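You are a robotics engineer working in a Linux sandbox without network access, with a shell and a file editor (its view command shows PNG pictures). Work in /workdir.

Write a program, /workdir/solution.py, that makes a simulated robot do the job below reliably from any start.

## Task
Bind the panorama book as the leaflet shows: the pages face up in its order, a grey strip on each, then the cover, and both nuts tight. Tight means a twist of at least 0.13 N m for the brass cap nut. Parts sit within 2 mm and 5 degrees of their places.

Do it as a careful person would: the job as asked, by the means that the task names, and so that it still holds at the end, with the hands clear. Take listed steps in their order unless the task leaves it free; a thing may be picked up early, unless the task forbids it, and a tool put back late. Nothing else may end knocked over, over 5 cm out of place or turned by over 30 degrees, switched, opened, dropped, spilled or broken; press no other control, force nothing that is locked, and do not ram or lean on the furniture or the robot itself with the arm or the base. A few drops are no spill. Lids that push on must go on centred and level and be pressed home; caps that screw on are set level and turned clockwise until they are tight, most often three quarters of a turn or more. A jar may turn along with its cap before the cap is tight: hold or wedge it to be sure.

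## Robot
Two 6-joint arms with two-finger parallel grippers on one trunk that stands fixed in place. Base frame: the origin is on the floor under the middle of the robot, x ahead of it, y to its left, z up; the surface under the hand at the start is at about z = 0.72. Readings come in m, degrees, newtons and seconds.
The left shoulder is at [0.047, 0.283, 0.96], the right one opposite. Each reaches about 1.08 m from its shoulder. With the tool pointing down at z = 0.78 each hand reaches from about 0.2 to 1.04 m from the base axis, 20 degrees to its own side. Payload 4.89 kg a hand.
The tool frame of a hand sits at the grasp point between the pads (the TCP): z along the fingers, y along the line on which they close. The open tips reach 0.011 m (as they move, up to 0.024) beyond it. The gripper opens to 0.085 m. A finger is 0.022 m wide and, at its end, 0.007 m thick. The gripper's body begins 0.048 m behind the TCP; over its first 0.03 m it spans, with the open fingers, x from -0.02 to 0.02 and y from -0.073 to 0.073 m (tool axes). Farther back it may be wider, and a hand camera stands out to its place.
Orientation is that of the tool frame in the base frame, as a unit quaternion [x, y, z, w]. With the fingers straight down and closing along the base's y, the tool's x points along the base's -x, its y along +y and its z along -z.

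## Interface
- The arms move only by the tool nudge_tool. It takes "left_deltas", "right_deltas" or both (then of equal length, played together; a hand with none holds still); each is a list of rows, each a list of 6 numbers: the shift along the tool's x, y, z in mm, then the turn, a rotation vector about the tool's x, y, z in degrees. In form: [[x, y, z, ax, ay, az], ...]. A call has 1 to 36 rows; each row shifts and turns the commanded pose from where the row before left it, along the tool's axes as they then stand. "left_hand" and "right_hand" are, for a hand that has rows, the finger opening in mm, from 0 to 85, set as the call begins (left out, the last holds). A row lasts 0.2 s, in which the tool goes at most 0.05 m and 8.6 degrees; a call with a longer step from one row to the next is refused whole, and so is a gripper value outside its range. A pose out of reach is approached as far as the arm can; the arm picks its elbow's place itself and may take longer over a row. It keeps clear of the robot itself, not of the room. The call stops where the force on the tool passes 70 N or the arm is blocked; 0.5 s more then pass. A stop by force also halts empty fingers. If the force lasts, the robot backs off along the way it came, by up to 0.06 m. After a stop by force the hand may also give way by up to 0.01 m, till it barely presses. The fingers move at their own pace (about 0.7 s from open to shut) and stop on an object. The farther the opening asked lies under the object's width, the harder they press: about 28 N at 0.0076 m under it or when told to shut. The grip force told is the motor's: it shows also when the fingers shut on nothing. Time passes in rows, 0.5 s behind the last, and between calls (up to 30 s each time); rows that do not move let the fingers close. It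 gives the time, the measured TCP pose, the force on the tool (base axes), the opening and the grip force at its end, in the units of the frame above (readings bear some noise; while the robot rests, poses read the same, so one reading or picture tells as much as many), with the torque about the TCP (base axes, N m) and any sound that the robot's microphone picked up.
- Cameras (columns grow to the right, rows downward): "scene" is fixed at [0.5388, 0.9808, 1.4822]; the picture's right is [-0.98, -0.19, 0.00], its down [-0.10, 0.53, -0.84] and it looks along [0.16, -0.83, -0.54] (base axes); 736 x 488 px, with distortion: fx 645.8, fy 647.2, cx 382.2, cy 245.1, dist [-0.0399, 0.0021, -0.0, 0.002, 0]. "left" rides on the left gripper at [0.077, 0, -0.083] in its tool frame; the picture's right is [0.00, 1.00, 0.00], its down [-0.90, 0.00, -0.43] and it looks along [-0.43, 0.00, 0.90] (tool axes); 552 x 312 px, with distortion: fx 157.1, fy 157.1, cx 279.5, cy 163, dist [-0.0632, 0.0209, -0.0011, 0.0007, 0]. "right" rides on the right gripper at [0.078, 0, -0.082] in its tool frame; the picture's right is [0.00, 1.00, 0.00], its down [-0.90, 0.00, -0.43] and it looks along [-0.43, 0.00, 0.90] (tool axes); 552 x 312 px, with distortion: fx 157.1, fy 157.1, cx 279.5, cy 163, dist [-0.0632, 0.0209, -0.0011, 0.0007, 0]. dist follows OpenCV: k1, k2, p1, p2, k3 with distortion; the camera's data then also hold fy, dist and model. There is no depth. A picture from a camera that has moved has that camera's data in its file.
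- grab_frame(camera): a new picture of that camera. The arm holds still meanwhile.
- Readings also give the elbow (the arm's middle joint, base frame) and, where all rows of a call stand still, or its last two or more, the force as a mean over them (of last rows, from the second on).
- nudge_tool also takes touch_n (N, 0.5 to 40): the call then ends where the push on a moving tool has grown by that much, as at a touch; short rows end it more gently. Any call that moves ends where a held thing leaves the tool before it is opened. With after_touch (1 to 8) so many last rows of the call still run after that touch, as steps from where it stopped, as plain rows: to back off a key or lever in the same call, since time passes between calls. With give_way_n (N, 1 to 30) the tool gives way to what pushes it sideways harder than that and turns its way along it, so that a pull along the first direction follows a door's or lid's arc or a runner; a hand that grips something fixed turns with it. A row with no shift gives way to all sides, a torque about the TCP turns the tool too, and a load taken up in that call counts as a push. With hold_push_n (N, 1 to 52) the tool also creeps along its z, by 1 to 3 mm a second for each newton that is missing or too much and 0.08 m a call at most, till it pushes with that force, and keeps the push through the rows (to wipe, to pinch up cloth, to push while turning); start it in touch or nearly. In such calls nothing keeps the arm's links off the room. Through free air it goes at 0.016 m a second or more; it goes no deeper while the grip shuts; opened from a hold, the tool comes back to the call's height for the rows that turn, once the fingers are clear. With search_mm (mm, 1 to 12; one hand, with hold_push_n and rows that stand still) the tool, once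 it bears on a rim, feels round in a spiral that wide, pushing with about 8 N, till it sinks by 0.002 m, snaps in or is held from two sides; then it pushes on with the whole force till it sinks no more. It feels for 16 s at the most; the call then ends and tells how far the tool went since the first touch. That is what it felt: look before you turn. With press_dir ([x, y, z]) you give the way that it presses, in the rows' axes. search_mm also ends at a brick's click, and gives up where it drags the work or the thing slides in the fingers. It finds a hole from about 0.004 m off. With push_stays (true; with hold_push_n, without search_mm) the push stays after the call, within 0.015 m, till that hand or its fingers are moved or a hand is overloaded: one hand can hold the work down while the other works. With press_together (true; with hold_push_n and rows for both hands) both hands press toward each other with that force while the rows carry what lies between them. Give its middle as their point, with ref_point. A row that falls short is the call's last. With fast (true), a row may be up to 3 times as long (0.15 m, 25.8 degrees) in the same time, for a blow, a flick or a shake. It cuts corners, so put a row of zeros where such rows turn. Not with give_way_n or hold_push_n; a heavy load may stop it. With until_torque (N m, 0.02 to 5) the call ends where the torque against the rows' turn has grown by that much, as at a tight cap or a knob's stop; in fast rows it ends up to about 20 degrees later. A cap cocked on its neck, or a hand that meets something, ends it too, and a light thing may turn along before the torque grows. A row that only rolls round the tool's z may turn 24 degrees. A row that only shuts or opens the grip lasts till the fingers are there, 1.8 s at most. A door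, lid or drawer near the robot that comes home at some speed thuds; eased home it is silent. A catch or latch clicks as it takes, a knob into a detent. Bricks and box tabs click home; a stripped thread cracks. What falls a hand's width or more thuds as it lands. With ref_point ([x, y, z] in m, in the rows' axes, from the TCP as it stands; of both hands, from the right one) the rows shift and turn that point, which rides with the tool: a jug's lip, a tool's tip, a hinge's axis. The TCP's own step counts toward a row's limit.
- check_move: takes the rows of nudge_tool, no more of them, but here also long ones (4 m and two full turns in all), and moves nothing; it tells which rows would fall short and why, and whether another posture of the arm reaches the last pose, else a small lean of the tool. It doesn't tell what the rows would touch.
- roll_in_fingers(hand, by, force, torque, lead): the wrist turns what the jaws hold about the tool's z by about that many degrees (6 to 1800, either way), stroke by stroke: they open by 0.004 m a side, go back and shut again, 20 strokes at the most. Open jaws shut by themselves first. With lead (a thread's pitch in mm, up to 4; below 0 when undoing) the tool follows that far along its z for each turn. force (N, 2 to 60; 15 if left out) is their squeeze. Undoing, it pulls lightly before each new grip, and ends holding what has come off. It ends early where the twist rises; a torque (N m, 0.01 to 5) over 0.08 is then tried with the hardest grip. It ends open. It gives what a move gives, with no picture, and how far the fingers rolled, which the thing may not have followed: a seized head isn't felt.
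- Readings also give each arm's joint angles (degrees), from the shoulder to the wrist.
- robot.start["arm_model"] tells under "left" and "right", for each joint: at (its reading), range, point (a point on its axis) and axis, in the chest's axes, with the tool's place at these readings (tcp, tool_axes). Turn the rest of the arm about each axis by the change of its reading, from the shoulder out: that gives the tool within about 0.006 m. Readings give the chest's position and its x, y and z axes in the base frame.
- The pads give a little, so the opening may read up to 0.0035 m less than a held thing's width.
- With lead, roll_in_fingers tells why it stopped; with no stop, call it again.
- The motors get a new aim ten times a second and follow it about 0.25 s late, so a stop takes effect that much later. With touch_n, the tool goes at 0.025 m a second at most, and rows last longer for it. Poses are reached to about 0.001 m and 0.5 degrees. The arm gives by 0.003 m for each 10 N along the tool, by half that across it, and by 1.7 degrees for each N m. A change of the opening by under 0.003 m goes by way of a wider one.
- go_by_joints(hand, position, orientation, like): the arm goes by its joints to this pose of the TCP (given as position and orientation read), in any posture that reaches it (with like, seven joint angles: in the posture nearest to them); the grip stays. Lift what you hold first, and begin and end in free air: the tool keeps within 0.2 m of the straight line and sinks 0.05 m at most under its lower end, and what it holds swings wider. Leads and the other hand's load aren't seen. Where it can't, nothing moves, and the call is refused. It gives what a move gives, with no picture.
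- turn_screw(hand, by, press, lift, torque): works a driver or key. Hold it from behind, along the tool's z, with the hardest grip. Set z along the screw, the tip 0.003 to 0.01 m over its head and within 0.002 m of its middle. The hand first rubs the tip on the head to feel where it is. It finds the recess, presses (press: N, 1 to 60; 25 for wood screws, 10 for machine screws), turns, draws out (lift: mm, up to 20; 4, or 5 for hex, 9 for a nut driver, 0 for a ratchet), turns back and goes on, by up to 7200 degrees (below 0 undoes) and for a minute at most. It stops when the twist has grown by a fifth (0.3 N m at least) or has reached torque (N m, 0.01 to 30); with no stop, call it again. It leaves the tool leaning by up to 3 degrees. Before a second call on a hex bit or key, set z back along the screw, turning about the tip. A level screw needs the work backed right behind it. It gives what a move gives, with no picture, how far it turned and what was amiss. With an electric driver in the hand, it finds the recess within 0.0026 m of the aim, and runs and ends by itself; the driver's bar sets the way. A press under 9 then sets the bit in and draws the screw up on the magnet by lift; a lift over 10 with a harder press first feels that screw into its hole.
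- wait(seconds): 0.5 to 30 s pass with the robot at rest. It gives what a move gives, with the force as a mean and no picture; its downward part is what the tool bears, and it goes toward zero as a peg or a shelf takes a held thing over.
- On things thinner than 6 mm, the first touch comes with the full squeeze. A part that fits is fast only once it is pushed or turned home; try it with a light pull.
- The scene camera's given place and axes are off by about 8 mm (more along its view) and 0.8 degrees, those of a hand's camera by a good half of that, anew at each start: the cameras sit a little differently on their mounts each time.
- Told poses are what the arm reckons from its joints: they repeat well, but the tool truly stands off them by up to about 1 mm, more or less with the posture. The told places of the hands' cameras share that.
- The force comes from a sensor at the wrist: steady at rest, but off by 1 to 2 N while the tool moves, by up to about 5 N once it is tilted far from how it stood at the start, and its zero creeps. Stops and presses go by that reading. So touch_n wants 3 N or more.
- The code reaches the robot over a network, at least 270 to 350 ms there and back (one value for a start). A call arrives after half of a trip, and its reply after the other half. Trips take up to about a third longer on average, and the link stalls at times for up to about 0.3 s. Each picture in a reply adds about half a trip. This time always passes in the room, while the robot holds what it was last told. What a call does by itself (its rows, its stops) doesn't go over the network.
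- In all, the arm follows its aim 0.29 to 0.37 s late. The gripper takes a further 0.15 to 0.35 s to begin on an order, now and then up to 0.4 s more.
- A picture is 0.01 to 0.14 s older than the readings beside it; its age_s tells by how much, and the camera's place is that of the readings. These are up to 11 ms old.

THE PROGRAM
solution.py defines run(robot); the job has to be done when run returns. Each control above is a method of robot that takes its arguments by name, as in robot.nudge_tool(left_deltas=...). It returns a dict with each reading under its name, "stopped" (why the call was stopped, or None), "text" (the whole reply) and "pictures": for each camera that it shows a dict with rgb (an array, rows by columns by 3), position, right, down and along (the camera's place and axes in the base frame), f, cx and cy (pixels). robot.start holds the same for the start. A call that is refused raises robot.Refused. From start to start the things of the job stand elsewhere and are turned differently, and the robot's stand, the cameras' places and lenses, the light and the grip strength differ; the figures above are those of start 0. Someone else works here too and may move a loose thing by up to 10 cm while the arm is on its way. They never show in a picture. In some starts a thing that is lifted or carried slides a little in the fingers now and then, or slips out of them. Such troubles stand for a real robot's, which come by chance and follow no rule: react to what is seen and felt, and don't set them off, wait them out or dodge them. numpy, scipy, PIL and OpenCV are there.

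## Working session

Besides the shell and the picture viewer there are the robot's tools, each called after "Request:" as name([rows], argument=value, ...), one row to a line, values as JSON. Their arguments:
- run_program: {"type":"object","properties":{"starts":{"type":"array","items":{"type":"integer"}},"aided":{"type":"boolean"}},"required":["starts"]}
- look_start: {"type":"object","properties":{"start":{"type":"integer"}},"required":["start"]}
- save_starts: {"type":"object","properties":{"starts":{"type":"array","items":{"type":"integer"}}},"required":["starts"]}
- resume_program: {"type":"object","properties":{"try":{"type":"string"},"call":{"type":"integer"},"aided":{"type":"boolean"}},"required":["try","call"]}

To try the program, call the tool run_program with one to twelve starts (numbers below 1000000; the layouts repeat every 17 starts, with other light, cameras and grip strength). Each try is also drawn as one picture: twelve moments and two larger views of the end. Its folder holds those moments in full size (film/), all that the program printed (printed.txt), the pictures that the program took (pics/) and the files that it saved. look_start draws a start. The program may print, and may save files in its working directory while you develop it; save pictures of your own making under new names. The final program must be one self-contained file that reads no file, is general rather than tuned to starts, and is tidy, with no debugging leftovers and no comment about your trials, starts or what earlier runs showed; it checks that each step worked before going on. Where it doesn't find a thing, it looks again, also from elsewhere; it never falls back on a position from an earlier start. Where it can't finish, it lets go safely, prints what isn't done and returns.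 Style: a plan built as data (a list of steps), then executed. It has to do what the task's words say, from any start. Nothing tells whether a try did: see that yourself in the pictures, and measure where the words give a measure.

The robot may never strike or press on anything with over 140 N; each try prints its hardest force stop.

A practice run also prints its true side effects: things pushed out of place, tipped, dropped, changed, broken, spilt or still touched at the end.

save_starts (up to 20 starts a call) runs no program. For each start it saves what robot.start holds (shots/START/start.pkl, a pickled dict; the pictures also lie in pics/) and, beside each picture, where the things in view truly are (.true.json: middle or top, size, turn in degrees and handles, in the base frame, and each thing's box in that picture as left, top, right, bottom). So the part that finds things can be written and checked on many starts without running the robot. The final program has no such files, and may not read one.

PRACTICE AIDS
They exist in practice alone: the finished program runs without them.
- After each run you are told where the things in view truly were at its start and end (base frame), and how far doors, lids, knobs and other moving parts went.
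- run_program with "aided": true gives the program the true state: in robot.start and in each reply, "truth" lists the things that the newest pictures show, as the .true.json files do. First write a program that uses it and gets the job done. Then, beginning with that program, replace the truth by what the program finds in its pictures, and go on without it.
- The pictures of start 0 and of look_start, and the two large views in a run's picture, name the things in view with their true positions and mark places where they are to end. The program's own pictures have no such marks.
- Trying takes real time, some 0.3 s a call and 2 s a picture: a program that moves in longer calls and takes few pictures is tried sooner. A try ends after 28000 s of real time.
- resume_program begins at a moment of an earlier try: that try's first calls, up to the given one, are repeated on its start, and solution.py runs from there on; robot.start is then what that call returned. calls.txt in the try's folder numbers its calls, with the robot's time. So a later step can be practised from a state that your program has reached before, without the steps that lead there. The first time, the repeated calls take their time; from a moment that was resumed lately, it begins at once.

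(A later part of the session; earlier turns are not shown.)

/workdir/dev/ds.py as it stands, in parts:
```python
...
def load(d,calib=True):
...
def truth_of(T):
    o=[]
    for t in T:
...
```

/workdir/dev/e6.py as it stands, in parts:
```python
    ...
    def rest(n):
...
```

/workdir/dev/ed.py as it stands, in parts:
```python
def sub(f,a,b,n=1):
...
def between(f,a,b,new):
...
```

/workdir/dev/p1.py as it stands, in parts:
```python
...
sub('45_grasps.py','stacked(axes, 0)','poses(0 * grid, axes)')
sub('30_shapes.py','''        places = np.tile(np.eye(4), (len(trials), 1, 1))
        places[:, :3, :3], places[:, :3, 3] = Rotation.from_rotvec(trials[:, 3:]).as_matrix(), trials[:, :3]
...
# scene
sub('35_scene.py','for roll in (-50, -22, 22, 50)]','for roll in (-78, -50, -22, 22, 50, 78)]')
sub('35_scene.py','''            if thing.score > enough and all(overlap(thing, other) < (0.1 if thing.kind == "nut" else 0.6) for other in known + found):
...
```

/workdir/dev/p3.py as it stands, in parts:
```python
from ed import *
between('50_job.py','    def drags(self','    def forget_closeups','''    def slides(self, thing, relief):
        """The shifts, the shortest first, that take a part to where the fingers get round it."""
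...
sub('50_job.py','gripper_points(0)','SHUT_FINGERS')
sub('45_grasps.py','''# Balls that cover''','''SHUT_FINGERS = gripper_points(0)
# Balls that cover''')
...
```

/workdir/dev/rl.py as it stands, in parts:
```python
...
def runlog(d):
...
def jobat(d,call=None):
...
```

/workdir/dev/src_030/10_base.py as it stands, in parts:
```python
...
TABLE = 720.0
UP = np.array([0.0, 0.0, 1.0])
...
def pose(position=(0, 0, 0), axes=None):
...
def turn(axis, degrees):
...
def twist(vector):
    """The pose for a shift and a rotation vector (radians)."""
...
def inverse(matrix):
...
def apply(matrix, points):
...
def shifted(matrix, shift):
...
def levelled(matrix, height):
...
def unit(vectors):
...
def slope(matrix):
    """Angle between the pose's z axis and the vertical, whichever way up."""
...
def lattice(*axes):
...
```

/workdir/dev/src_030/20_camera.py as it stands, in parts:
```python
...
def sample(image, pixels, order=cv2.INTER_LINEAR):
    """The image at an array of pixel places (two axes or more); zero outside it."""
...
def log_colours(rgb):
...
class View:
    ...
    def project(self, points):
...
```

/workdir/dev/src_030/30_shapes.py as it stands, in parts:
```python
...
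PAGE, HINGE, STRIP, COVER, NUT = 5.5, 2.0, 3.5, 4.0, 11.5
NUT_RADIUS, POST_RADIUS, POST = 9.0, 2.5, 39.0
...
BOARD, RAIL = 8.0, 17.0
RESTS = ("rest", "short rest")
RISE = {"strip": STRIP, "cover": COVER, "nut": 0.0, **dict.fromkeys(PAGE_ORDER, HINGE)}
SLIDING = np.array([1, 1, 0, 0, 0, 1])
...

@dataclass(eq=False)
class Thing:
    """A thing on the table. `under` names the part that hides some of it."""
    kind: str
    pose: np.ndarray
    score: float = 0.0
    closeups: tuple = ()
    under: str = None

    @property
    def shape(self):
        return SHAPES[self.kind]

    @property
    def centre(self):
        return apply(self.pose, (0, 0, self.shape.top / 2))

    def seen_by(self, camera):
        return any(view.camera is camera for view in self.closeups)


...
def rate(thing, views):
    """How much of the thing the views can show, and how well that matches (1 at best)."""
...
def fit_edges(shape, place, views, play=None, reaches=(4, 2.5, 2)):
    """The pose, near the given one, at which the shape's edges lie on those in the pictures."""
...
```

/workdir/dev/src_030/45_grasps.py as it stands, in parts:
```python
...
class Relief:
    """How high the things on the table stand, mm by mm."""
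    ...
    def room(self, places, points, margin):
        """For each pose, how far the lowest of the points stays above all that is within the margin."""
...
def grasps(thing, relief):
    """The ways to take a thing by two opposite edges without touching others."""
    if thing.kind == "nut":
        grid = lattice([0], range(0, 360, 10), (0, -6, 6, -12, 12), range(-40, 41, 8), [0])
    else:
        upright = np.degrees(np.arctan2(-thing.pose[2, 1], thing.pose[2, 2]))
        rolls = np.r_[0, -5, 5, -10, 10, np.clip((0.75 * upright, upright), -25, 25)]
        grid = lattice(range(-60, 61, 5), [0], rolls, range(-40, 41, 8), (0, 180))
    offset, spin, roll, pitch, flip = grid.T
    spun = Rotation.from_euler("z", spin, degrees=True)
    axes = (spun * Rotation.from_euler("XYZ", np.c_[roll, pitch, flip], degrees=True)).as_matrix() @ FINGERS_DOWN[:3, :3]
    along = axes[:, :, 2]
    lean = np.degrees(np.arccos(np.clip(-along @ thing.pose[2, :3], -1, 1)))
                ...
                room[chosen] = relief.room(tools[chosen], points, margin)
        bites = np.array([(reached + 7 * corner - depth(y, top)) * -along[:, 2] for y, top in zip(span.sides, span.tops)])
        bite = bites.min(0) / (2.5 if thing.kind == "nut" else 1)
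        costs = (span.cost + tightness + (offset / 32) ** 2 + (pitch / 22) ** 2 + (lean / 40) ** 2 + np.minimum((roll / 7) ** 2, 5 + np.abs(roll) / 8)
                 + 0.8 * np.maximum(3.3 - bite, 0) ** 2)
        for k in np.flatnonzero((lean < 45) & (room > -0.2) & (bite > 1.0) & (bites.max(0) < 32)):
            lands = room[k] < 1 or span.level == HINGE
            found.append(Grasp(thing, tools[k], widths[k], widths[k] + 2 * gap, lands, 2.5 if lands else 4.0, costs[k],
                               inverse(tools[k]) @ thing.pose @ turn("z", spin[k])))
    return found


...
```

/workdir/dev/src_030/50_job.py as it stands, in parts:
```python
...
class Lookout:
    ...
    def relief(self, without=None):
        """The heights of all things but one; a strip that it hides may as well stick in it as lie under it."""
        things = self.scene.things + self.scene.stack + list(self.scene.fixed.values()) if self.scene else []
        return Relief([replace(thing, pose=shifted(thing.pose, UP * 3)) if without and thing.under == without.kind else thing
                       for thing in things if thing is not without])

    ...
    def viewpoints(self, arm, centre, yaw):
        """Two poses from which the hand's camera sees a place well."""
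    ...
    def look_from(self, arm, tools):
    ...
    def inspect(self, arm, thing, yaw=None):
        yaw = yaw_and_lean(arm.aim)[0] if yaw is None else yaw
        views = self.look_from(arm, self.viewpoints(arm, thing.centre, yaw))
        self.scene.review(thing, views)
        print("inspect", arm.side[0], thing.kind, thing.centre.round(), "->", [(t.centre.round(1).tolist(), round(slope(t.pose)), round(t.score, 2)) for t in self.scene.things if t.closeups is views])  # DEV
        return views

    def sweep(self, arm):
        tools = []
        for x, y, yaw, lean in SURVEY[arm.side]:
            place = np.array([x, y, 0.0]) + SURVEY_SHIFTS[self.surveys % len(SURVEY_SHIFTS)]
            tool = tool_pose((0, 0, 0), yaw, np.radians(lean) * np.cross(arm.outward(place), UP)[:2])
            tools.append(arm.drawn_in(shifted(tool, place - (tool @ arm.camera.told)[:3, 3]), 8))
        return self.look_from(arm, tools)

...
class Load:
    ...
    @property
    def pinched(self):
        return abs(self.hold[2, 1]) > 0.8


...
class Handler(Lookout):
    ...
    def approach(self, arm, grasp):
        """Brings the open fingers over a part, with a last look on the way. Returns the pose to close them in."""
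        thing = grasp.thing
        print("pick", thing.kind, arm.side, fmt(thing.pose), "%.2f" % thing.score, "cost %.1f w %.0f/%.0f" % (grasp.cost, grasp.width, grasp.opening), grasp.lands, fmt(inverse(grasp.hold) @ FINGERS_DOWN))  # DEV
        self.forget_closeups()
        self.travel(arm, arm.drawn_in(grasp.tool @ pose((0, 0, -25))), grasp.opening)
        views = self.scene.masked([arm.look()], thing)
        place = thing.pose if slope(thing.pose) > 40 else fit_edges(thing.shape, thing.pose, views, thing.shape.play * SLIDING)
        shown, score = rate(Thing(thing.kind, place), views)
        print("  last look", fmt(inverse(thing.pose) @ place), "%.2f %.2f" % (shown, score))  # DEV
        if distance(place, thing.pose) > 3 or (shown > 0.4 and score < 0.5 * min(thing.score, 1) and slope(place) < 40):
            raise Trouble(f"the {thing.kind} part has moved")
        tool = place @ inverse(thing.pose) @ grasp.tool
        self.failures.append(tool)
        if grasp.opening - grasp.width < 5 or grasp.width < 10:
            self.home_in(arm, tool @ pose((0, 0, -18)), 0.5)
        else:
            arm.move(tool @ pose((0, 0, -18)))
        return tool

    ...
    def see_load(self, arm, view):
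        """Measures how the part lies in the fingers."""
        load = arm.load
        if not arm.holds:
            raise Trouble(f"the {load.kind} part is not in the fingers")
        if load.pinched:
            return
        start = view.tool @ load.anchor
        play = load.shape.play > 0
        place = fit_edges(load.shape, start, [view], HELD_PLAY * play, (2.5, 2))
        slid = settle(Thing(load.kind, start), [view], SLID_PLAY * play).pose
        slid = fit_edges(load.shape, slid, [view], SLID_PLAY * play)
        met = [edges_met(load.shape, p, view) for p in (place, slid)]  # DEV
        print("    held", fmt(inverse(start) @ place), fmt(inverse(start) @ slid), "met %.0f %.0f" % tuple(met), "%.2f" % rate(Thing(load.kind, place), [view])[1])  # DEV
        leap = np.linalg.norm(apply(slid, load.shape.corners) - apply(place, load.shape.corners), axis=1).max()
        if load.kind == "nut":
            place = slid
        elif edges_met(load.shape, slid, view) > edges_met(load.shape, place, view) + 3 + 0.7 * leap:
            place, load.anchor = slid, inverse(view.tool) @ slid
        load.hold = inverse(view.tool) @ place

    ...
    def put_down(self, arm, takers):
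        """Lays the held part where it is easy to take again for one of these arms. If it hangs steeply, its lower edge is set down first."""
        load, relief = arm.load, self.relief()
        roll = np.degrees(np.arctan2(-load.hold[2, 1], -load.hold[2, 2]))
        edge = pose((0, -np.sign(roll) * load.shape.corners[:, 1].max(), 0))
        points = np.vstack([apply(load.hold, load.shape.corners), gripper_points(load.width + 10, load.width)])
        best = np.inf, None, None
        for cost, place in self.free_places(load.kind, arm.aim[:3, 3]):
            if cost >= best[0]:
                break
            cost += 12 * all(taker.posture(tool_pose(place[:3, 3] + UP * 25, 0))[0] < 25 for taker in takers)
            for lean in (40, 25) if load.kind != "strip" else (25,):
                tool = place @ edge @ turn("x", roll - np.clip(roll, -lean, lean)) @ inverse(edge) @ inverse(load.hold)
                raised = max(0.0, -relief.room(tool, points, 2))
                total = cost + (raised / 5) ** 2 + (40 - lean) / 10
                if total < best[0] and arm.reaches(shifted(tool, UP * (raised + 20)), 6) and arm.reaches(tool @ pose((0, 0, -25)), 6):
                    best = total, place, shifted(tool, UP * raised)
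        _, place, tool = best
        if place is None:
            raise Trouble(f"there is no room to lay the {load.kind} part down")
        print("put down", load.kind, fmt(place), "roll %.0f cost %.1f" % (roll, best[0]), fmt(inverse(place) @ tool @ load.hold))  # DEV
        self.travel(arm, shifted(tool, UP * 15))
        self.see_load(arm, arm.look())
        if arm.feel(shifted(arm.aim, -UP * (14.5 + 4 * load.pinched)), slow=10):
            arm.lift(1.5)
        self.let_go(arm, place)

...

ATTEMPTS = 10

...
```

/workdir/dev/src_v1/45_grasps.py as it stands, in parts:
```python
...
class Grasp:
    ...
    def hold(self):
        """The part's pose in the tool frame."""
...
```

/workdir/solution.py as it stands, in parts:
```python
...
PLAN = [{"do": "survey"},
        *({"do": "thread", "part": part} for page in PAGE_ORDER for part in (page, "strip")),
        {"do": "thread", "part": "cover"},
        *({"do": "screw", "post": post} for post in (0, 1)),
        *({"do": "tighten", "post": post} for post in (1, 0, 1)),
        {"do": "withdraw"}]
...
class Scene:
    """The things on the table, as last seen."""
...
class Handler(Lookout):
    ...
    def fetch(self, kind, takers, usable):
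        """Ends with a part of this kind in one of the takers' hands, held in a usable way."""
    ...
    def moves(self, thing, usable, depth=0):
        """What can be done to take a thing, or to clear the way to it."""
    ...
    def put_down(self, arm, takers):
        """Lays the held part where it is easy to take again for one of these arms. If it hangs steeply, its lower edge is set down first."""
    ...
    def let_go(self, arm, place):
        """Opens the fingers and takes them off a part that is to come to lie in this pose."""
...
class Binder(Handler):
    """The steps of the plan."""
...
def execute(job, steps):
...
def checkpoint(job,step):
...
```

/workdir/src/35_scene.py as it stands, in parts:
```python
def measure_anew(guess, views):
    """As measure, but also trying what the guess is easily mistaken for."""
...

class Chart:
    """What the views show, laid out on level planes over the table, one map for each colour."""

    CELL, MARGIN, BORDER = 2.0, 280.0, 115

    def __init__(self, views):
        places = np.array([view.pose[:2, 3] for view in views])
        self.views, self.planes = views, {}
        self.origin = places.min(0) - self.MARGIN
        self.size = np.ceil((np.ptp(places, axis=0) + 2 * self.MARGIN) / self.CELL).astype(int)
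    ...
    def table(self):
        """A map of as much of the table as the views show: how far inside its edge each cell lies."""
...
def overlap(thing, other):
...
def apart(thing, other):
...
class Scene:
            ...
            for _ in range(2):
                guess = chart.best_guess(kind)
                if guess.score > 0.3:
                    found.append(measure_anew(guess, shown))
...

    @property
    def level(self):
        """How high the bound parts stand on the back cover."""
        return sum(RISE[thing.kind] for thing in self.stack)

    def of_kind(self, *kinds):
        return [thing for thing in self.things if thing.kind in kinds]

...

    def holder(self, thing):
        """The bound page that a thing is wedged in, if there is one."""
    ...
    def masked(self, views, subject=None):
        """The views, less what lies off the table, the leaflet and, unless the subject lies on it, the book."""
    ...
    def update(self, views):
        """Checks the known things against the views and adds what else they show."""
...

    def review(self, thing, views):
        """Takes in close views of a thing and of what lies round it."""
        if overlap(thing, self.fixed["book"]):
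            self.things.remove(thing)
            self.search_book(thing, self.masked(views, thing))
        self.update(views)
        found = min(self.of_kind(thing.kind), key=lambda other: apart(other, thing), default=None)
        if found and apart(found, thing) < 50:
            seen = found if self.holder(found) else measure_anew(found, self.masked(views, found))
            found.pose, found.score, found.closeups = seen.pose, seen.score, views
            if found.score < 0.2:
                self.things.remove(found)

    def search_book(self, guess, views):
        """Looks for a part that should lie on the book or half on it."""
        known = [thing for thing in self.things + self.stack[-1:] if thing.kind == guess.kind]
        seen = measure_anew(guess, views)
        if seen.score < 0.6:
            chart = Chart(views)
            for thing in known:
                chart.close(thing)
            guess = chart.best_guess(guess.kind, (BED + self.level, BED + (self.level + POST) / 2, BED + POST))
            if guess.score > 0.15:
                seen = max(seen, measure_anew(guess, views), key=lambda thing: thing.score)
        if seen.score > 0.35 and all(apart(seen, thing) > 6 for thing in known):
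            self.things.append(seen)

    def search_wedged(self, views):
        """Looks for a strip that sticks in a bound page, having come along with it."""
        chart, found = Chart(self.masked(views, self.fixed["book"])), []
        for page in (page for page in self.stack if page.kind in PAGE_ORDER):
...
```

View /workdir/v/a.png

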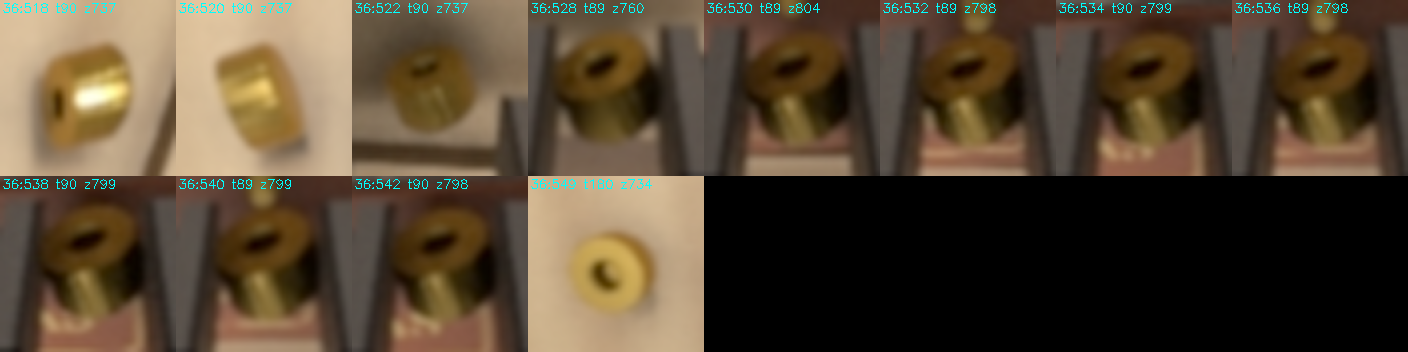

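```bash
cd /workdir/dev; cat > nutfit.py <<'EOF'
TUMBLES = {0: np.eye(4), 90: pose((-NUT / 2, 0, NUT_RADIUS)) @ turn("y", 90), 180: pose((0, 0, NUT)) @ turn("y", 180)}
COMPASS = np.array([turn("z", angle)[:3, 0] for angle in range(0, 360, 15)])
NUT_RIMS = np.vstack([NUT_RADIUS * COMPASS, NUT_RADIUS * COMPASS + NUT * UP])


def fit_nut(guess, views, tumble, play):
    """Fits the outline of a nut that lies in a given way to the yellow in the pictures. Its score is the correlation."""
    windows = []
    for view in views:
        pixels = (view.project(guess.centre) + lattice(*[range(-22, 23)] * 2))[:, None]
        yellow = np.clip(view.camera.tone[1] - log_colours(sample(view.rgb, pixels))[:, 0, 1], 0.1, CAP)
        clear = sample(view.clear, pixels)[:, 0] > 0.99
        windows.append((view, pixels[clear, 0] @ COMPASS[:, :2].T, unit(yellow[clear] - yellow[clear].mean())))

    def misfit(x):
        rims, gaps = apply(guess.pose @ twist(x * play) @ TUMBLES[tumble], NUT_RIMS), []
        for view, spans, yellow in windows:
            drawn = np.tanh(((view.project(rims) @ COMPASS[:, :2].T).max(0) - spans).min(1) / SOFT)
            gaps.append(unit(drawn - drawn.mean()) - yellow)
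        return np.hstack(gaps + [x / 100])

    fit = least_squares(misfit, np.zeros(6), max_nfev=15)
    return Thing("nut", guess.pose @ twist(fit.x * play), 1 - fit.cost / len(views))

def bore_shade(place, views):
    out=[]
    for view in views:
        sight = unit(apply(inverse(place), view.pose[:3, 3]))
        if sight[2] < -0.12:
            pix = view.project(apply(place, np.array([2.0 * COMPASS, 6.0 * COMPASS])))
            s = np.log(sample(view.rgb[..., 0], pix) + 4)
            out.append(np.median(s[1]) - np.quantile(s[0], 0.25))
    return max(out, default=np.nan)
CAP=0.55; SOFT=1.0
EOF
cat > t38.py <<'EOF'
from rl import *
exec(open('nutfit.py').read())
import re
for run in sys.argv[1:]:
    d,L,P=runlog(run); job,view,L,P=jobat(run)
    for l in open(d+'/out.txt'):
        m=re.match(r'\[(\d+)\] inspect (\w) nut .*-> \[\(\[([-\d., ]+)\]',l)
        if not m: continue
        c=int(m[1]); cs=[i for i in P if i<=c][-2:]; V=[view(i) for i in cs]; x=np.array(eval('['+m[3]+']'))
        T=[(xx,t) for i in cs for k,xx,t in truth_of(L[i][2].get('truth') or []) if k=='nut']
        if not T: continue
        xx,t=min(T,key=lambda p:np.linalg.norm(p[0]-x)); t0=time.time()
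        g=Thing('nut',pose(x-UP*NUT/2)); play=np.array([3,3,3,0,0,0.5])
        up=fit_nut(g,V,0,play); sd=max((fit_nut(Thing('nut',pose(x-UP*9)@turn('z',a)),V,90,play) for a in (0,60,120)),key=lambda t:t.score)
        print(run[-2:],c,'t%d'%t['tilt'],'old',(x-xx).round(1),'up %.3f'%up.score,(up.centre-xx).round(1),'side %.3f'%sd.score,(apply(sd.pose,(0,0,9))-xx).round(1),
          'bore %.2f | %.2f %.2f'%(bore_shade(up.pose@TUMBLES[180],V),bore_shade(sd.pose@TUMBLES[90],V),bore_shade(sd.pose@turn('z',180)@TUMBLES[90],V)),'%.1fs'%(time.time()-t0))
EOF
python3 t38.py 030_start{36,39,46,47,49,51,52,55,58,60} 027_start{44,45,59}
```

```text
36 363 t0 old [ 0.4 -0.1 -0.2] up 0.972 [ 1.2 -0.5 -0.8] side 0.960 [ 1.3 -0.6 -0.5] bore 0.00 | -0.70 -0.19 0.2s
36 415 t0 old [-0.3 -0.6 -0.2] up 0.943 [-0.3  0.  -0.7] side 0.930 [-0.6  0.1  0.2] bore 0.01 | -0.54 -0.22 0.2s
36 433 t0 old [-0.5 -0.8 -0.2] up 0.969 [-0.5 -1.5 -0.7] side 0.968 [-0.5 -1.6 -0.4] bore 0.04 | -0.38 -0.34 0.2s
36 447 t0 old [-0.3 -2.9 -8.2] up 0.938 [-0.4 -1.7 -0.9] side 0.935 [-0.4 -1.7 -0.2] bore 0.04 | -0.44 -0.23 0.4s
36 474 t0 old [-1.  -1.1 -8.2] up 0.971 [-0.6 -2.  -0.9] side 0.967 [-0.6 -2.1 -0.6] bore 0.04 | -0.47 -0.48 0.3s
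36 499 t0 old [-0.7 -1.1 -8.2] up 0.969 [-0.3 -1.7 -0.5] side 0.966 [-0.3 -1.8 -0.1] bore 0.04 | -0.45 -0.46 0.5s
36 520 t90 old [ -1.8  -2.6 -11.2] up 0.872 [-0.2 -1.9 -2.7] side 0.928 [-0.3 -2.  -1.1] bore -0.14 | 0.67 0.01 0.8s
36 551 t180 old [-0.8 -1.8 -0.2] up 0.987 [-0.9 -2.   0. ] side 0.969 [-0.9 -2.1  0.2] bore 0.96 | -0.23 -0.24 0.2s
39 624 t0 old [-1.5  0.1 -0.2] up 0.969 [-0.2  0.5 -0.2] side 0.958 [ 0.   0.5 -0.3] bore 0.06 | -0.28 -0.55 0.5s
39 674 t0 old [-0.7  0.9 -0.2] up 0.918 [-0.3  0.6 -0.4] side 0.914 [-0.2  0.7 -0.1] bore 0.04 | -0.68 -0.11 0.4s
39 698 t0 old [-0.1  0.  -0.2] up 0.928 [-0.1 -0.  -0.6] side 0.926 [-0.1 -0.2  0.1] bore 0.04 | -0.54 -0.38 0.5s
46 412 t0 old [-1.8  0.6 -0.2] up 0.977 [ 0.2  0.8 -0.7] side 0.961 [ 0.3  0.8 -0.9] bore 0.01 | -0.74 -0.24 0.9s
46 465 t0 old [-1.4  0.4 -0.2] up 0.977 [ 0.6 -0.7 -0.3] side 0.976 [ 0.2 -0.5 -0.1] bore -0.00 | nan 0.00 0.6s
46 485 t0 old [ 0.   0.3 -0.2] up 0.963 [-0.   0.9 -0.8] side 0.941 [ 0.   1.1 -0.6] bore 0.04 | -0.30 -0.57 0.5s
47 502 t0 old [ 0.3 -0.4 -0.2] up 0.933 [ 0.6 -0.2  1.1] side 0.909 [-0.3 -0.5  2.5] bore 0.03 | -0.36 -0.01 0.7s
47 519 t0 old [ 0.5 -0.4 -0.2] up 0.977 [ 0.4 -0.2  1. ] side 0.967 [ 0.7 -0.1  0.7] bore 0.01 | -0.62 -0.14 0.7s
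47 573 t0 old [ 1.5  1.  -0.2] up 0.906 [ 0.9  0.6 -0. ] side 0.872 [1.2 1.4 1.7] bore 0.02 | -0.00 -0.53 0.3s
47 592 t0 old [-0.6 -0.1 -8.2] up 0.971 [ 0.1  0.2 -0.5] side 0.961 [ 0.2  0.4 -0.1] bore 0.01 | -0.59 -0.41 0.2s
47 610 t0 old [-0.1  0.2 -8.2] up 0.975 [-0.4  0.4  0.4] side 0.958 [-0.5  0.3  0.9] bore 0.06 | -0.20 -0.52 0.2s
47 628 t0 old [ 3.5  0.6 -8.2] up 0.978 [ 0.8  0.2 -0. ] side 0.973 [0.4 0.  0.6] bore 0.04 | -0.11 nan 0.2s
47 653 t0 old [-0.3 -0.6 -8.2] up 0.983 [-0.6 -0.1  0.4] side 0.965 [-0.5  0.1  0.5] bore 0.08 | -0.65 -0.34 0.2s
47 678 t0 old [-0.7 -1.3 -0.2] up 0.981 [-0.7 -0.1  0.6] side 0.965 [-0.6  0.   0.8] bore 0.03 | -0.63 -0.43 0.2s
49 524 t0 old [-1.5 -0.4 -0.2] up 0.945 [-1.3 -0.4 -0.5] side 0.913 [-1.4 -0.3 -0.2] bore 0.01 | -0.35 -0.72 0.2s
49 575 t0 old [ 0.5  0.2 -0.2] up 0.968 [ 0.3  0.3 -0.5] side 0.927 [ 0.2  0.2 -0.6] bore 0.02 | -0.37 -0.48 0.2s
51 619 t0 old [ 0.9  0.2 -0.2] up 0.981 [2.2 0.5 0.2] side 0.965 [ 2.4  0.4 -0.1] bore 0.01 | -0.11 -0.13 0.8s
51 673 t0 old [ 0.1  0.4 -0.2] up 0.809 [0.4 0.6 1. ] side 0.803 [0.4 0.6 3.5] bore 0.01 | -0.04 -0.04 0.2s
51 690 t0 old [ 0.3  0.6 -0.2] up 0.879 [ 0.6  1.  -0.2] side 0.848 [1.  0.9 0.9] bore 0.00 | -0.01 -0.46 0.2s
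52 422 t0 old [-1.8  0.8 -0.2] up 0.980 [-0.2  0.9 -0.4] side 0.970 [-0.8  0.8  0.6] bore 0.02 | -0.30 nan 0.2s
52 440 t0 old [-0.5 -1.6 -0.2] up 0.965 [-0.9 -0.7 -0.2] side 0.945 [-0.9 -0.5  0. ] bore 0.01 | -0.65 -0.45 0.2s
52 491 t0 old [-0.6  1.1 -0.2] up 0.900 [-1.   1.1 -0.8] side 0.877 [-1.5  1.1  0.7] bore 0.01 | -0.49 -0.04 0.3s
52 509 t0 old [-0.5  0.7 -0.2] up 0.947 [-0.8  1.5 -0.5] side 0.916 [-0.8  1.5  0.1] bore 0.00 | -0.53 -0.55 0.3s
55 391 t0 old [-1.1 -0.6 -0.2] up 0.948 [-0.2 -0.2  0.2] side 0.915 [-0.2 -0.2  0.4] bore -0.01 | -0.77 -0.39 0.3s
55 442 t0 old [ 0.6 -1.4 -0.2] up 0.908 [ 1.4 -1.1  0.6] side 0.884 [ 0.6 -1.7  1.6] bore 0.02 | nan 0.00 0.3s
55 459 t0 old [ 0.1 -1.  -0.2] up 0.982 [ 1.6 -0.9  0.3] side 0.963 [ 1.1 -0.9  1.3] bore 0.05 | -0.32 nan 0.2s
58 457 t0 old [ 0.1 -0.1 -0.2] up 0.964 [-0.3 -0.7 -0.6] side 0.941 [-0.4 -0.7 -0.3] bore 0.02 | -0.66 -0.39 0.3s
58 474 t0 old [-0.2 -0.2 -0.2] up 0.969 [-0.4 -0.3 -0.1] side 0.953 [-0.5 -0.4 -0.2] bore 0.01 | -0.53 -0.55 0.2s
58 524 t0 old [-0.2 -0.1 -0.2] up 0.976 [-0.3 -0.1 -0.6] side 0.948 [-0.7 -0.1  0. ] bore 0.01 | -0.46 -0.15 0.2s
58 542 t0 old [ 0.7 -0.4 -0.2] up 0.972 [-0.1  0.4  1.4] side 0.946 [-0.1  0.5  1.6] bore -0.00 | -0.68 -0.21 0.2s
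60 352 t0 old [ 0.2 -1.7 -0.2] up 0.781 [ 0.4 -2.3  0.5] side 0.778 [-1.2 -1.9  3.1] bore 0.00 | -0.28 0.00 0.4s
60 369 t0 old [-1.1 -1.8 -0.2] up 0.972 [ 0.3 -1.4 -0.2] side 0.969 [-0.2 -1.6  0.5] bore 0.02 | -0.30 nan 0.2s
60 419 t0 old [-0.7 -1.9 -0.2] up 0.734 [-0.4 -1.7  0.6] side 0.715 [-2.  -1.3  4.3] bore 0.04 | -0.60 nan 0.2s
60 424 t0 old [-1.1  0.7 -0.2] up 0.980 [ 0.3 -0.3 -0.7] side 0.978 [-0.   0.  -0.5] bore 0.01 | nan 0.06 0.2s
60 442 t0 old [ 0.2 -1.  -0.2] up 0.967 [ 0.  -0.6 -0.3] side 0.953 [ 0.1 -0.6  0.1] bore 0.02 | -0.38 -0.34 0.2s
44 415 t0 old [ 0.6 -0.5 -0.2] up 0.855 [ 0.4 -0.   0.3] side 0.820 [0.4 0.  0.8] bore 0.01 | -0.37 -0.51 0.2s
44 465 t0 old [ 0.8  0.  -0.2] up 0.840 [ 0.8 -0.1 -0.2] side 0.806 [ 0.2 -0.   1.5] bore 0.01 | -0.54 0.00 0.2s
44 483 t0 old [ 0.7  0.1 -0.2] up 0.906 [0.3 0.4 0.4] side 0.876 [0.2 0.3 0.6] bore -0.00 | -0.71 -0.48 0.2s
45 406 t0 old [ 0.6  0.7 -0.2] up 0.886 [0.3 0.6 0.1] side 0.840 [0.4 0.7 0.8] bore 0.01 | -0.54 -0.33 0.2s
45 462 t0 old [ 1.  -0.1 -0.2] up 0.953 [0.7 0.1 0.2] side 0.932 [ 0.7 -0.   0.4] bore 0.06 | -0.79 -0.81 0.4s
59 376 t0 old [ 0.7 -0.5 -0.2] up 0.968 [ 0.5 -0.2  0.4] side 0.940 [ 0.6 -0.2  0.6] bore -0.01 | -0.72 -0.85 0.2s
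59 394 t0 old [ 1.6  0.3 -0.2] up 0.973 [1.1 0.1 1. ] side 0.953 [0.9 0.2 1.1] bore 0.01 | -1.12 -0.66 0.2s
59 416 t0 old [ 0.4 -0.9 -0.2] up 0.980 [0.3 0.  0.1] side 0.963 [0.4 0.2 0.5] bore 0.03 | -0.80 -0.43 0.2s
59 468 t0 old [-1.6  1.  -0.2] up 0.972 [0.3 0.  0. ] side 0.967 [0.  0.4 0.2] bore -0.00 | nan 0.05 0.2s
59 486 t0 old [ 0.5 -1.6 -0.2] up 0.979 [ 0.5 -0.6  0.6] side 0.964 [ 0.6 -0.4  0.9] bore 0.07 | -0.72 -0.35 0.2s
```

```bash
cd /workdir/dev; grep -n "inspect(" ../src/*.py | grep -v "^.*self.inspect(" ; grep -n "= self.inspect\|\.pinched\|Thing(" ../src/50_job.py | cut -c1-150
cat > p4.py <<'EOF'
from ed import *
sub('30_shapes.py','''@dataclass(eq=False)
class Thing:
    """A thing on the table. `under` names the part that hides some of it."""
''','''# How a nut that has tumbled by so many degrees lies in the upright pose that stands in for it.
TUMBLES = {0: np.eye(4), 90: pose((-NUT / 2, 0, NUT_RADIUS)) @ turn("y", 90), 180: pose((0, 0, NUT)) @ turn("y", 180)}


@dataclass(eq=False)
class Thing:
    """A thing on the table. `under` names the part that hides some of it."""
''')
sub('30_shapes.py','''    under: str = None

''','''    under: str = None
    tumble: int = 0

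''')
sub('35_scene.py','''class Chart:
''','''COMPASS = np.array([turn("z", angle)[:3, 0] for angle in range(0, 360, 15)])
NUT_RIMS = np.vstack([NUT_RADIUS * COMPASS, NUT_RADIUS * COMPASS + NUT * UP])


def fit_nut(guess, views, play):
    """The nut, moved to where its outline matches the yellow in the pictures best. Its score is their correlation."""
    windows = []
    for view in views:
        pixels = view.project(guess.centre) + lattice(*[range(-22, 23)] * 2)[None]
        yellow = np.clip(view.camera.tone[1] - log_colours(sample(view.rgb, pixels))[..., 1], 0.1, 0.55)
        clear = sample(view.clear, pixels) > 0.99
        if clear.mean() > 0.3:
            windows.append((view, pixels[clear] @ COMPASS[:, :2].T, unit(yellow[clear] - yellow[clear].mean())))

    def misfit(x):
        rims, gaps = apply(guess.pose @ twist(x * play) @ TUMBLES[guess.tumble], NUT_RIMS), [x / 100]
        for view, spans, yellow in windows:
            drawn = np.tanh(((view.project(rims) @ COMPASS[:, :2].T).max(0) - spans).min(1))
            gaps.append(unit(drawn - drawn.mean()) - yellow)
        return np.hstack(gaps)

    fit = least_squares(misfit, np.zeros(6), max_nfev=15)
    return replace(guess, pose=guess.pose @ twist(fit.x * play), score=1 - fit.cost / max(len(windows), 1))


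def bore_shade(nut, views):
    """How much darker than its rim the nut's bore looks in the views that face it; an even 0.3 if none does."""
    place, shades = nut.pose @ TUMBLES[nut.tumble], []
    for view in views:
        if unit(apply(inverse(place), view.pose[:3, 3]))[2] < -0.12:
            bore, rim = np.log(sample(view.rgb[..., 0], view.project(apply(place, [2 * COMPASS, 6 * COMPASS]))) + 4)
            shades.append(np.median(rim) - np.quantile(bore, 0.25))
    return max(shades, default=0.3)


def measure_nut(guess, views, relief):
    """The nut as close views show it: what it lies on, and which way up."""
    place, play = fit_nut(Thing("nut", guess.pose), views, np.array([3, 3, 3, 0, 0, 0])).pose, np.array([3, 3, 3, 0, 0, 0.5])
    gap = relief.room(place, np.zeros((1, 3)), 0)
    if abs(gap) < 4:
        place, play = shifted(place, -UP * gap), play * SLIDING
    upright = fit_nut(Thing("nut", place), views, play)
    lying = max((fit_nut(Thing("nut", place @ turn("z", yaw), tumble=90), views, play) for yaw in (0, 60, 120)), key=lambda nut: nut.score)
    ways = [upright, replace(upright, tumble=180), lying, replace(lying, pose=lying.pose @ turn("z", 180))]
    print("   nut", "gap %.1f" % gap, ["%.3f %.2f" % (nut.score, bore_shade(nut, views)) for nut in ways])  # DEV
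    nut = max(ways, key=lambda nut: nut.score + 0.05 * bore_shade(nut, views))
    return replace(nut, score=rate(nut, views)[1])


class Chart:
''')
between('35_scene.py','''    def review(self''','''    def search_book''','''    def review(self, thing, views):
        """Takes in close views of a thing and of what lies round it. Returns the thing as it is now, if it is there."""
        if overlap(thing, self.fixed["book"]):
            self.things.remove(thing)
            self.search_book(thing, self.masked(views, thing))
        self.update(views)
        found = min(self.of_kind(thing.kind), key=lambda other: apart(other, thing), default=None)
        if not found or apart(found, thing) > 50:
            return None
        self.things.remove(found)
        shown = self.masked(views, found)
        if found.kind == "nut":
            seen = measure_nut(found, shown, Relief(self.everything))
        else:
            seen = found if self.holder(found) else self.rested(measure_anew(found, shown), shown)
        if seen.score < 0.2:
            return None
        self.things.append(replace(seen, closeups=views, under=found.under))
        return self.things[-1]

    def rested(self, thing, views):
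        """The part, measured again with a known height if it lies flat on a rest."""
        heights = apply(thing.pose, thing.shape.corners * (1, 1, 0))[:, 2]
        if any(overlap(thing, rest) > 0.4 for rest in self.of_kind(*RESTS)) and not any(overlap(thing, other) for other in self.of_kind(*RISE)):
            for level in (TABLE + BOARD, TABLE + RAIL):
                if np.abs(heights - level).max() < 3:
                    return replace(thing, pose=fit_edges(thing.shape, levelled(thing.pose, level), views, thing.shape.play * SLIDING))
        return thing

''')
sub('35_scene.py','''    def of_kind(self, *kinds):
''','''    @property
    def everything(self):
        return self.things + self.stack + list(self.fixed.values())

    def of_kind(self, *kinds):
''')
sub('50_job.py','''        things = self.scene.things + self.scene.stack + list(self.scene.fixed.values()) if self.scene else []
''','''        things = self.scene.everything if self.scene else []
''')
between('50_job.py','''        self.scene.review(thing, views)
        print("inspect"''','''    def sweep''','''        found = self.scene.review(thing, views)
        if found and found.tumble == 90:
            found = self.scene.review(found, views + self.look_from(arm, self.viewpoints(arm, found.centre, yaw + 90)))
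        print("inspect", arm.side[0], thing.kind, thing.centre.round(), "->", [(t.centre.round(1).tolist(), round(slope(t.pose)) + t.tumble, round(t.score, 2)) for t in [found] if t])  # DEV

''')
sub('45_grasps.py','''    if thing.kind == "nut":
        grid = lattice([0], range(0, 360, 10), (0, -6, 6, -12, 12), range(-40, 41, 8), [0])
''','''    if thing.tumble == 90:
        grid = lattice([0], [0], (0, -6, 6), (24, 32, 40), (0, 180))
    elif thing.kind == "nut":
        grid = lattice([0], range(0, 360, 10), (0, -6, 6, -12, 12), (32, 40) if thing.tumble else range(-40, 41, 8), (0, 180) if thing.tumble else [0])
''')
sub('45_grasps.py','''inverse(tools[k]) @ thing.pose @ turn("z", spin[k])))''','''inverse(tools[k]) @ thing.pose @ turn("z", spin[k]) @ TUMBLES[thing.tumble]))''')
sub('45_grasps.py','''    """The ways to take a thing by two opposite edges without touching others."""''','''    """The ways to take a thing by two opposite edges without touching others. A tumbled nut is taken aslant, so that it can be righted."""''')
sub('50_job.py','''    def pinched(self):
        return abs(self.hold[2, 1]) > 0.8
''','''    def askew(self):
        return self.hold[2, 2] > -0.68
''')
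sub('50_job.py','load.pinched','load.askew',0)
sub('50_job.py','''place = thing.pose if slope(thing.pose) > 40 else''','''place = thing.pose if slope(thing.pose @ TUMBLES[thing.tumble]) > 40 else''')
sub('50_job.py','''        roll = np.degrees(np.arctan2(-load.hold[2, 1], -load.hold[2, 2]))
''','''        hold = load.hold @ turn("z", 90 * (load.kind == "nut"))
        roll = np.degrees(np.arctan2(-hold[2, 1], -hold[2, 2]))
''')
sub('50_job.py','''            for lean in (40, 25) if load.kind != "strip" else (25,):
                tool = place @ edge @ turn("x", roll - np.clip(roll, -lean, lean)) @ inverse(edge) @ inverse(load.hold)''','''            for lean in {"strip": (25,), "nut": (40, 33)}.get(load.kind, (40, 25)):
                tool = place @ edge @ turn("x", roll - np.clip(roll, -lean, lean)) @ inverse(edge) @ inverse(hold)''')
EOF
python3 p4.py
cat > t39.py <<'EOF'
from rl import *
r=Relief([])
for tb in (90,180):
    t=Thing('nut',pose((700,0,720)),tumble=tb); G=sorted(grasps(t,r),key=lambda g:g.cost)
    for g in G[:4]: print(tb,'%.1f'%g.cost,g.lands,'tilt in hand %.0f'%np.degrees(np.arccos(-g.hold[2,2])),g.tool[:3,2].round(2),g.tool[:3,3].round(1),g.hold[:3,1].round(2))
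EOF
python3 t39.py
```

```text
../src/50_job.py:74:    def inspect(self, arm, thing, yaw=None):
115:                    book = Thing("book", self.posts_in(views, book.pose), book.score)
214:            thing = Thing(kind, shifted(self.scene.fixed["book"].pose, UP * self.scene.level))
369:        shown, score = rate(Thing(thing.kind, place), views)
453:            slid = settle(Thing("strip", view.tool @ arm.load.hold), [view], DRAWN_PLAY)
500:        if load.pinched:
505:        slid = settle(Thing(load.kind, start), [view], SLID_PLAY * play).pose
508:        print("    held", fmt(inverse(start) @ place), fmt(inverse(start) @ slid), "met %.0f %.0f" % tuple(met), "%.2f" % rate(Thing(load.kind, pl
555:        if arm.feel(shifted(arm.aim, -UP * (14.5 + 4 * load.pinched)), slow=10):
562:        thing = Thing(load.kind, place, 0.7)
565:        if load.pinched:
578:                thing = Thing(arm.load.kind, levelled(arm.aim @ arm.load.hold, TABLE))
632:            seen = measure(Thing(part, seat), thing.closeups, 0)
673:                        self.scene.stack.append(Thing(thing.kind, seat))
726:        self.nuts[post] = Thing("nut", seat)
90 2.0 True tilt in hand 66 [-0.41  0.   -0.91] [708.6   0.  746.6] [0. 1. 0.]
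90 2.0 True tilt in hand 66 [-0.41  0.   -0.91] [708.6  -0.  746.6] [-0. -1.  0.]
90 2.8 True tilt in hand 66 [-0.41  0.   -0.91] [708.6   0.  746.6] [0. 1. 0.]
90 2.8 True tilt in hand 66 [-0.41  0.   -0.91] [708.6  -0.  746.6] [-0. -1.  0.]
180 4.6 True tilt in hand 148 [-0.09 -0.52 -0.85] [702.1  11.8 746.4] [ 0.  1. -0.]
180 4.6 True tilt in hand 148 [ 0.46  0.26 -0.85] [689.7  -6.  746.4] [ 0.  1. -0.]
180 4.6 True tilt in hand 148 [ 0.5   0.18 -0.85] [688.8  -4.1 746.4] [ 0.  1. -0.]
180 4.6 True tilt in hand 148 [ 0.41  0.34 -0.85] [690.9  -7.7 746.4] [ 0.  1. -0.]
```

```bash
cd /workdir/dev; cat > e8.py <<'EOF'

_mn=measure_nut; LIES=[]
def measure_nut(guess,views,relief):
    nut=_mn(guess,views,relief)
    if LIES and LIES[0]=='up' and nut.tumble==0: LIES.pop(0); print('LIE up'); return replace(nut,tumble=180)
    if LIES and LIES[0]=='side' and nut.tumble==90 and len(views)>2: LIES.pop(0); print('LIE side'); return replace(nut,pose=nut.pose@turn('z',180))
    return nut
def tumble_test(self):
    _of=Scene.of_kind
    def nm(kind,usable):
        nuts=self.scene.of_kind('nut'); nut=min(nuts,key=lambda t:np.linalg.norm(t.centre-self.last)) if nuts else None
        if not nut: return None
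        self.last=nut.centre
        return min(self.moves(nut,usable),key=lambda m:m.cost,default=None)
    self.next_move=nm
    _lg=self.let_go
    def lg(arm,place): self.last=place[:3,3]; return Binder.let_go(self,arm,place)
    self.let_go=lg
    arm=self.fetch('nut',self.arms,lambda arm,load,relief: slope(load.hold)<1.5)
    print('DONE righted',LIES); self.put_down(arm,self.arms)
Binder.tumble_test=tumble_test
def checkpoint2(job,step): print('== step',step)
def run(robot):
    global checkpoint
    job=Binder(robot); execute(job,PLAN[:1]); checkpoint(job,PLAN[1]); checkpoint=checkpoint2
    job.last=job.scene.of_kind('nut')[0].centre; LIES[:]=['up','side']
    execute(job,[{'do':'tumble_test'}])
EOF
python3 mk.py e8.py; sed -i 's/^ATTEMPTS = 10/ATTEMPTS = 5/' ../solution.py
```

```text
(no output)
```

Request:
run_program(starts=[36,39,47,60], aided=true)

```text
start 36: the program ran to its end; ended at 404 s after 178 calls; force stops 0; side effects: none; picture: runs/031_start36/film.png
truly, at the start (base frame, m): red album page middle [0.877, 0.312, 0.74], turned 2.0 degrees; spacer strip middle [0.694, 0.055, 0.739], turned -3.0 degrees; yellow album page middle [0.677, -0.109, 0.742], turned -23.0 degrees; spacer strip middle [0.691, 0.008, 0.739], turned -3.0 degrees; green album page middle [0.661, 0.27, 0.74], turned -96.0 degrees; spacer strip middle [0.907, 0.163, 0.722], turned 94.0 degrees; blue album page middle [0.884, -0.307, 0.74], turned 76.0 degrees; spacer strip middle [0.685, -0.084, 0.739], turned -8.0 degrees; purple album page middle [0.748, 0.261, 0.74], turned -96.0 degrees; spacer strip middle [0.917, -0.016, 0.722], turned 76.0 degrees; front album cover middle [0.697, -0.283, 0.735], turned 176.0 degrees; brass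 cap nut middle [0.861, 0.132, 0.726], turned -73.0 degrees; brass cap nut middle [0.935, 0.108, 0.726], turned 54.0 degrees; cover rest middle [0.771, -0.287, 0.728], turned -108.0 degrees; strip rest middle [0.688, -0.039, 0.728], turned -3.0 degrees; page rest middle [0.748, 0.261, 0.728], turned -96.0 degrees
truly, at the end (base frame, m): red album page middle [0.877, 0.312, 0.74], turned 2.0 degrees; spacer strip middle [0.694, 0.055, 0.739], turned -3.0 degrees; yellow album page middle [0.677, -0.109, 0.742], turned -23.0 degrees; spacer strip middle [0.691, 0.008, 0.739], turned -3.0 degrees; green album page middle [0.661, 0.27, 0.74], turned -96.0 degrees; spacer strip middle [0.907, 0.163, 0.722], turned 94.0 degrees; blue album page middle [0.884, -0.307, 0.74], turned 76.0 degrees; spacer strip middle [0.685, -0.084, 0.739], turned -8.0 degrees; purple album page middle [0.748, 0.261, 0.74], turned -96.0 degrees; spacer strip middle [0.917, -0.016, 0.722], turned 76.0 degrees; front album cover middle [0.697, -0.283, 0.735], turned 176.0 degrees; brass cap nut middle [0.861, 0.132, 0.726], turned -73.0 degrees; brass cap nut middle [0.816, 0.106, 0.729], turned -2.0 degrees; yellow felt pen middle [0.8, 0.626, 0.795], turned -90.0 degrees; red felt pen middle [0.85, 0.626, 0.795], turned -90.0 degrees; blue felt pen middle [0.85, 0.674, 0.795], turned -90.0 degrees
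 [-2.1 -1.6  4.7] short 3.1
[176] TROUBLE the fingers came down on something
[178] Stopped: the fingers came down on something. Not done: tumble_test
 real 406 cpu 57

start 39: the program ran to its end; ended at 340 s after 144 calls; force stops 0; side effects: none; picture: runs/031_start39/film.png
truly, at the start (base frame, m): red album page middle [0.915, 0.092, 0.74], turned 109.0 degrees; spacer strip middle [1.007, -0.069, 0.722], turned 80.0 degrees; yellow album page middle [0.805, -0.435, 0.74], turned -90.0 degrees; spacer strip middle [0.663, -0.222, 0.722], turned 89.0 degrees; green album page middle [0.703, -0.057, 0.74], turned -61.0 degrees; spacer strip middle [0.645, -0.148, 0.726], turned -122.0 degrees; blue album page middle [0.95, -0.356, 0.735], turned -127.0 degrees; spacer strip middle [0.769, -0.252, 0.736], turned 15.0 degrees; purple album page middle [0.805, 0.035, 0.74], turned -90.0 degrees; spacer strip middle [0.797, -0.159, 0.735], turned 90.0 degrees; front album cover middle [0.717, -0.435, 0.739], turned -90.0 degrees; brass cap nut middle [0.866, -0.072, 0.726], turned -148.0 degrees; brass cap nut middle [0.939, -0.27, 0.726], turned 51.0 degrees; cover rest middle [0.805, -0.435, 0.728], turned -90.0 degrees; strip rest middle [0.748, -0.2, 0.728], turned 0.0 degrees; page rest middle [0.805, 0.035, 0.728], turned -90.0 degrees
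truly, at the end (base frame, m): red album page middle [0.915, 0.092, 0.74], turned 109.0 degrees; spacer strip middle [1.007, -0.069, 0.722], turned 80.0 degrees; yellow album page middle [0.805, -0.435, 0.74], turned -90.0 degrees; spacer strip middle [0.663, -0.222, 0.722], turned 89.0 degrees; green album page middle [0.703, -0.057, 0.74], turned -61.0 degrees; spacer strip middle [0.644, -0.148, 0.726], turned -123.0 degrees; blue album page middle [0.95, -0.356, 0.735], turned -127.0 degrees; spacer strip middle [0.769, -0.252, 0.736], turned 15.0 degrees; purple album page middle [0.805, 0.035, 0.74], turned -90.0 degrees; spacer strip middle [0.797, -0.16, 0.735], turned 90.0 degrees; front album cover middle [0.717, -0.435, 0.739], turned -90.0 degrees; brass cap nut middle [0.759, -0.16, 0.734], turned 125.0 degrees; brass cap nut middle [0.939, -0.27, 0.726], turned 51.0 degrees; strip rest middle [0.748, -0.2, 0.728], turned 0.0 degrees; back album cover middle [0.89, -0.2, 0.757], turned -90.0 degrees; page rest middle [0.805, 0.035, 0.728], turned -90.0 degrees
t 2.5 (-0.0 -0.0 -0.0 | 0.0 0.0 -90.0)
[141]     held (0.5 -0.1 0.0 | 0.0 0.0 0.0) (-5.2 0.4 0.0 | 0.0 0.0 0.0) met 5 6 0.90
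[144] The book is bound.
 real 370 cpu 40

start 47: the program ran to its end; ended at 567 s after 249 calls; force stops 0; side effects: none; picture: runs/031_start47/film.png
truly, at the start (base frame, m): red album page middle [0.68, -0.016, 0.742], turned 60.0 degrees; spacer strip middle [0.64, 0.024, 0.737], turned 167.0 degrees; yellow album page middle [0.697, -0.165, 0.74], turned -169.0 degrees; spacer strip middle [0.631, -0.062, 0.738], turned 33.0 degrees; green album page middle [0.872, 0.093, 0.737], turned -18.0 degrees; spacer strip middle [0.92, 0.004, 0.728], turned 106.0 degrees; blue album page middle [0.871, -0.244, 0.732], turned -95.0 degrees; spacer strip middle [0.679, -0.12, 0.739], turned 3.0 degrees; purple album page middle [0.698, 0.214, 0.737], turned -149.0 degrees; spacer strip middle [0.718, -0.445, 0.73], turned -137.0 degrees; front album cover middle [0.656, -0.319, 0.737], turned 21.0 degrees; brass cap nut middle [0.995, 0.124, 0.726], turned 89.0 degrees; brass cap nut middle [0.941, -0.113, 0.726], turned 12.0 degrees; page rest middle [0.755, 0.185, 0.728], turned -90.0 degrees; cover rest middle [0.748, -0.339, 0.728], turned -72.0 degrees; strip rest middle [0.678, -0.073, 0.728], turned 2.0 degrees
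truly, at the end (base frame, m): red album page middle [0.68, -0.016, 0.742], turned 60.0 degrees; spacer strip middle [0.64, 0.024, 0.737], turned 167.0 degrees; yellow album page middle [0.697, -0.165, 0.74], turned -169.0 degrees; spacer strip middle [0.631, -0.062, 0.738], turned 33.0 degrees; green album page middle [0.872, 0.093, 0.737], turned -18.0 degrees; spacer strip middle [0.92, 0.004, 0.728], turned 106.0 degrees; blue album page middle [0.871, -0.244, 0.732], turned -95.0 degrees; spacer strip middle [0.679, -0.12, 0.739], turned 3.0 degrees; purple album page middle [0.698, 0.214, 0.737], turned -149.0 degrees; spacer strip middle [0.718, -0.445, 0.73], turned -137.0 degrees; front album cover middle [0.656, -0.319, 0.737], turned 21.0 degrees; brass cap nut middle [0.995, 0.124, 0.726], turned 89.0 degrees; brass cap nut middle [0.917, -0.122, 0.729], turned 89.0 degrees
, ('res', 756, 186, 0.8)]
[248] TROUBLE found no nut part that can be taken
[249] Stopped: found no nut part that can be taken. Not done: tumble_test
 real 548 cpu 76

start 60: the program ran to its end; ended at 596 s after 251 calls; force stops 0; side effects: none; picture: runs/031_start60/film.png
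truly, at the start (base frame, m): red album page middle [0.928, 0.201, 0.723], turned -85.0 degrees; spacer strip middle [0.862, 0.114, 0.737], turned 81.0 degrees; yellow album page middle [0.87, -0.364, 0.74], turned -151.0 degrees; spacer strip middle [0.698, -0.003, 0.739], turned 0.0 degrees; green album page middle [0.673, 0.156, 0.737], turned -94.0 degrees; spacer strip middle [0.853, -0.212, 0.733], turned 24.0 degrees; blue album page middle [0.662, -0.051, 0.738], turned -2.0 degrees; spacer strip middle [0.871, -0.325, 0.73], turned 152.0 degrees; purple album page middle [0.759, 0.14, 0.739], turned -80.0 degrees; spacer strip middle [0.942, -0.159, 0.722], turned -104.0 degrees; front album cover middle [0.67, -0.271, 0.739], turned -99.0 degrees; brass cap nut middle [0.915, -0.047, 0.726], turned 151.0 degrees; brass cap nut middle [0.961, 0.022, 0.726], turned 70.0 degrees; cover rest middle [0.757, -0.285, 0.728], turned -99.0 degrees; strip rest middle [0.698, -0.05, 0.728], turned 0.0 degrees; page rest middle [0.754, 0.185, 0.728], turned -90.0 degrees
truly, at the end (base frame, m): red album page middle [0.928, 0.201, 0.723], turned -85.0 degrees; spacer strip middle [0.862, 0.114, 0.737], turned 81.0 degrees; yellow album page middle [0.87, -0.364, 0.74], turned -151.0 degrees; spacer strip middle [0.698, -0.003, 0.739], turned 0.0 degrees; green album page middle [0.673, 0.156, 0.737], turned -94.0 degrees; spacer strip middle [0.853, -0.212, 0.733], turned 24.0 degrees; blue album page middle [0.662, -0.051, 0.738], turned -2.0 degrees; spacer strip middle [0.871, -0.325, 0.73], turned 152.0 degrees; purple album page middle [0.759, 0.14, 0.739], turned -80.0 degrees; spacer strip middle [0.942, -0.159, 0.722], turned -104.0 degrees; front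 album cover middle [0.67, -0.271, 0.739], turned -99.0 degrees; brass cap nut middle [0.915, -0.047, 0.726], turned 151.0 degrees; brass cap nut middle [0.919, -0.12, 0.729], turned -90.0 degrees
, ('res', 755, 185, 0.8)]
[250] TROUBLE found no nut part that can be taken
[251] Stopped: found no nut part that can be taken. Not done: tumble_test
 real 577 cpu 93
```

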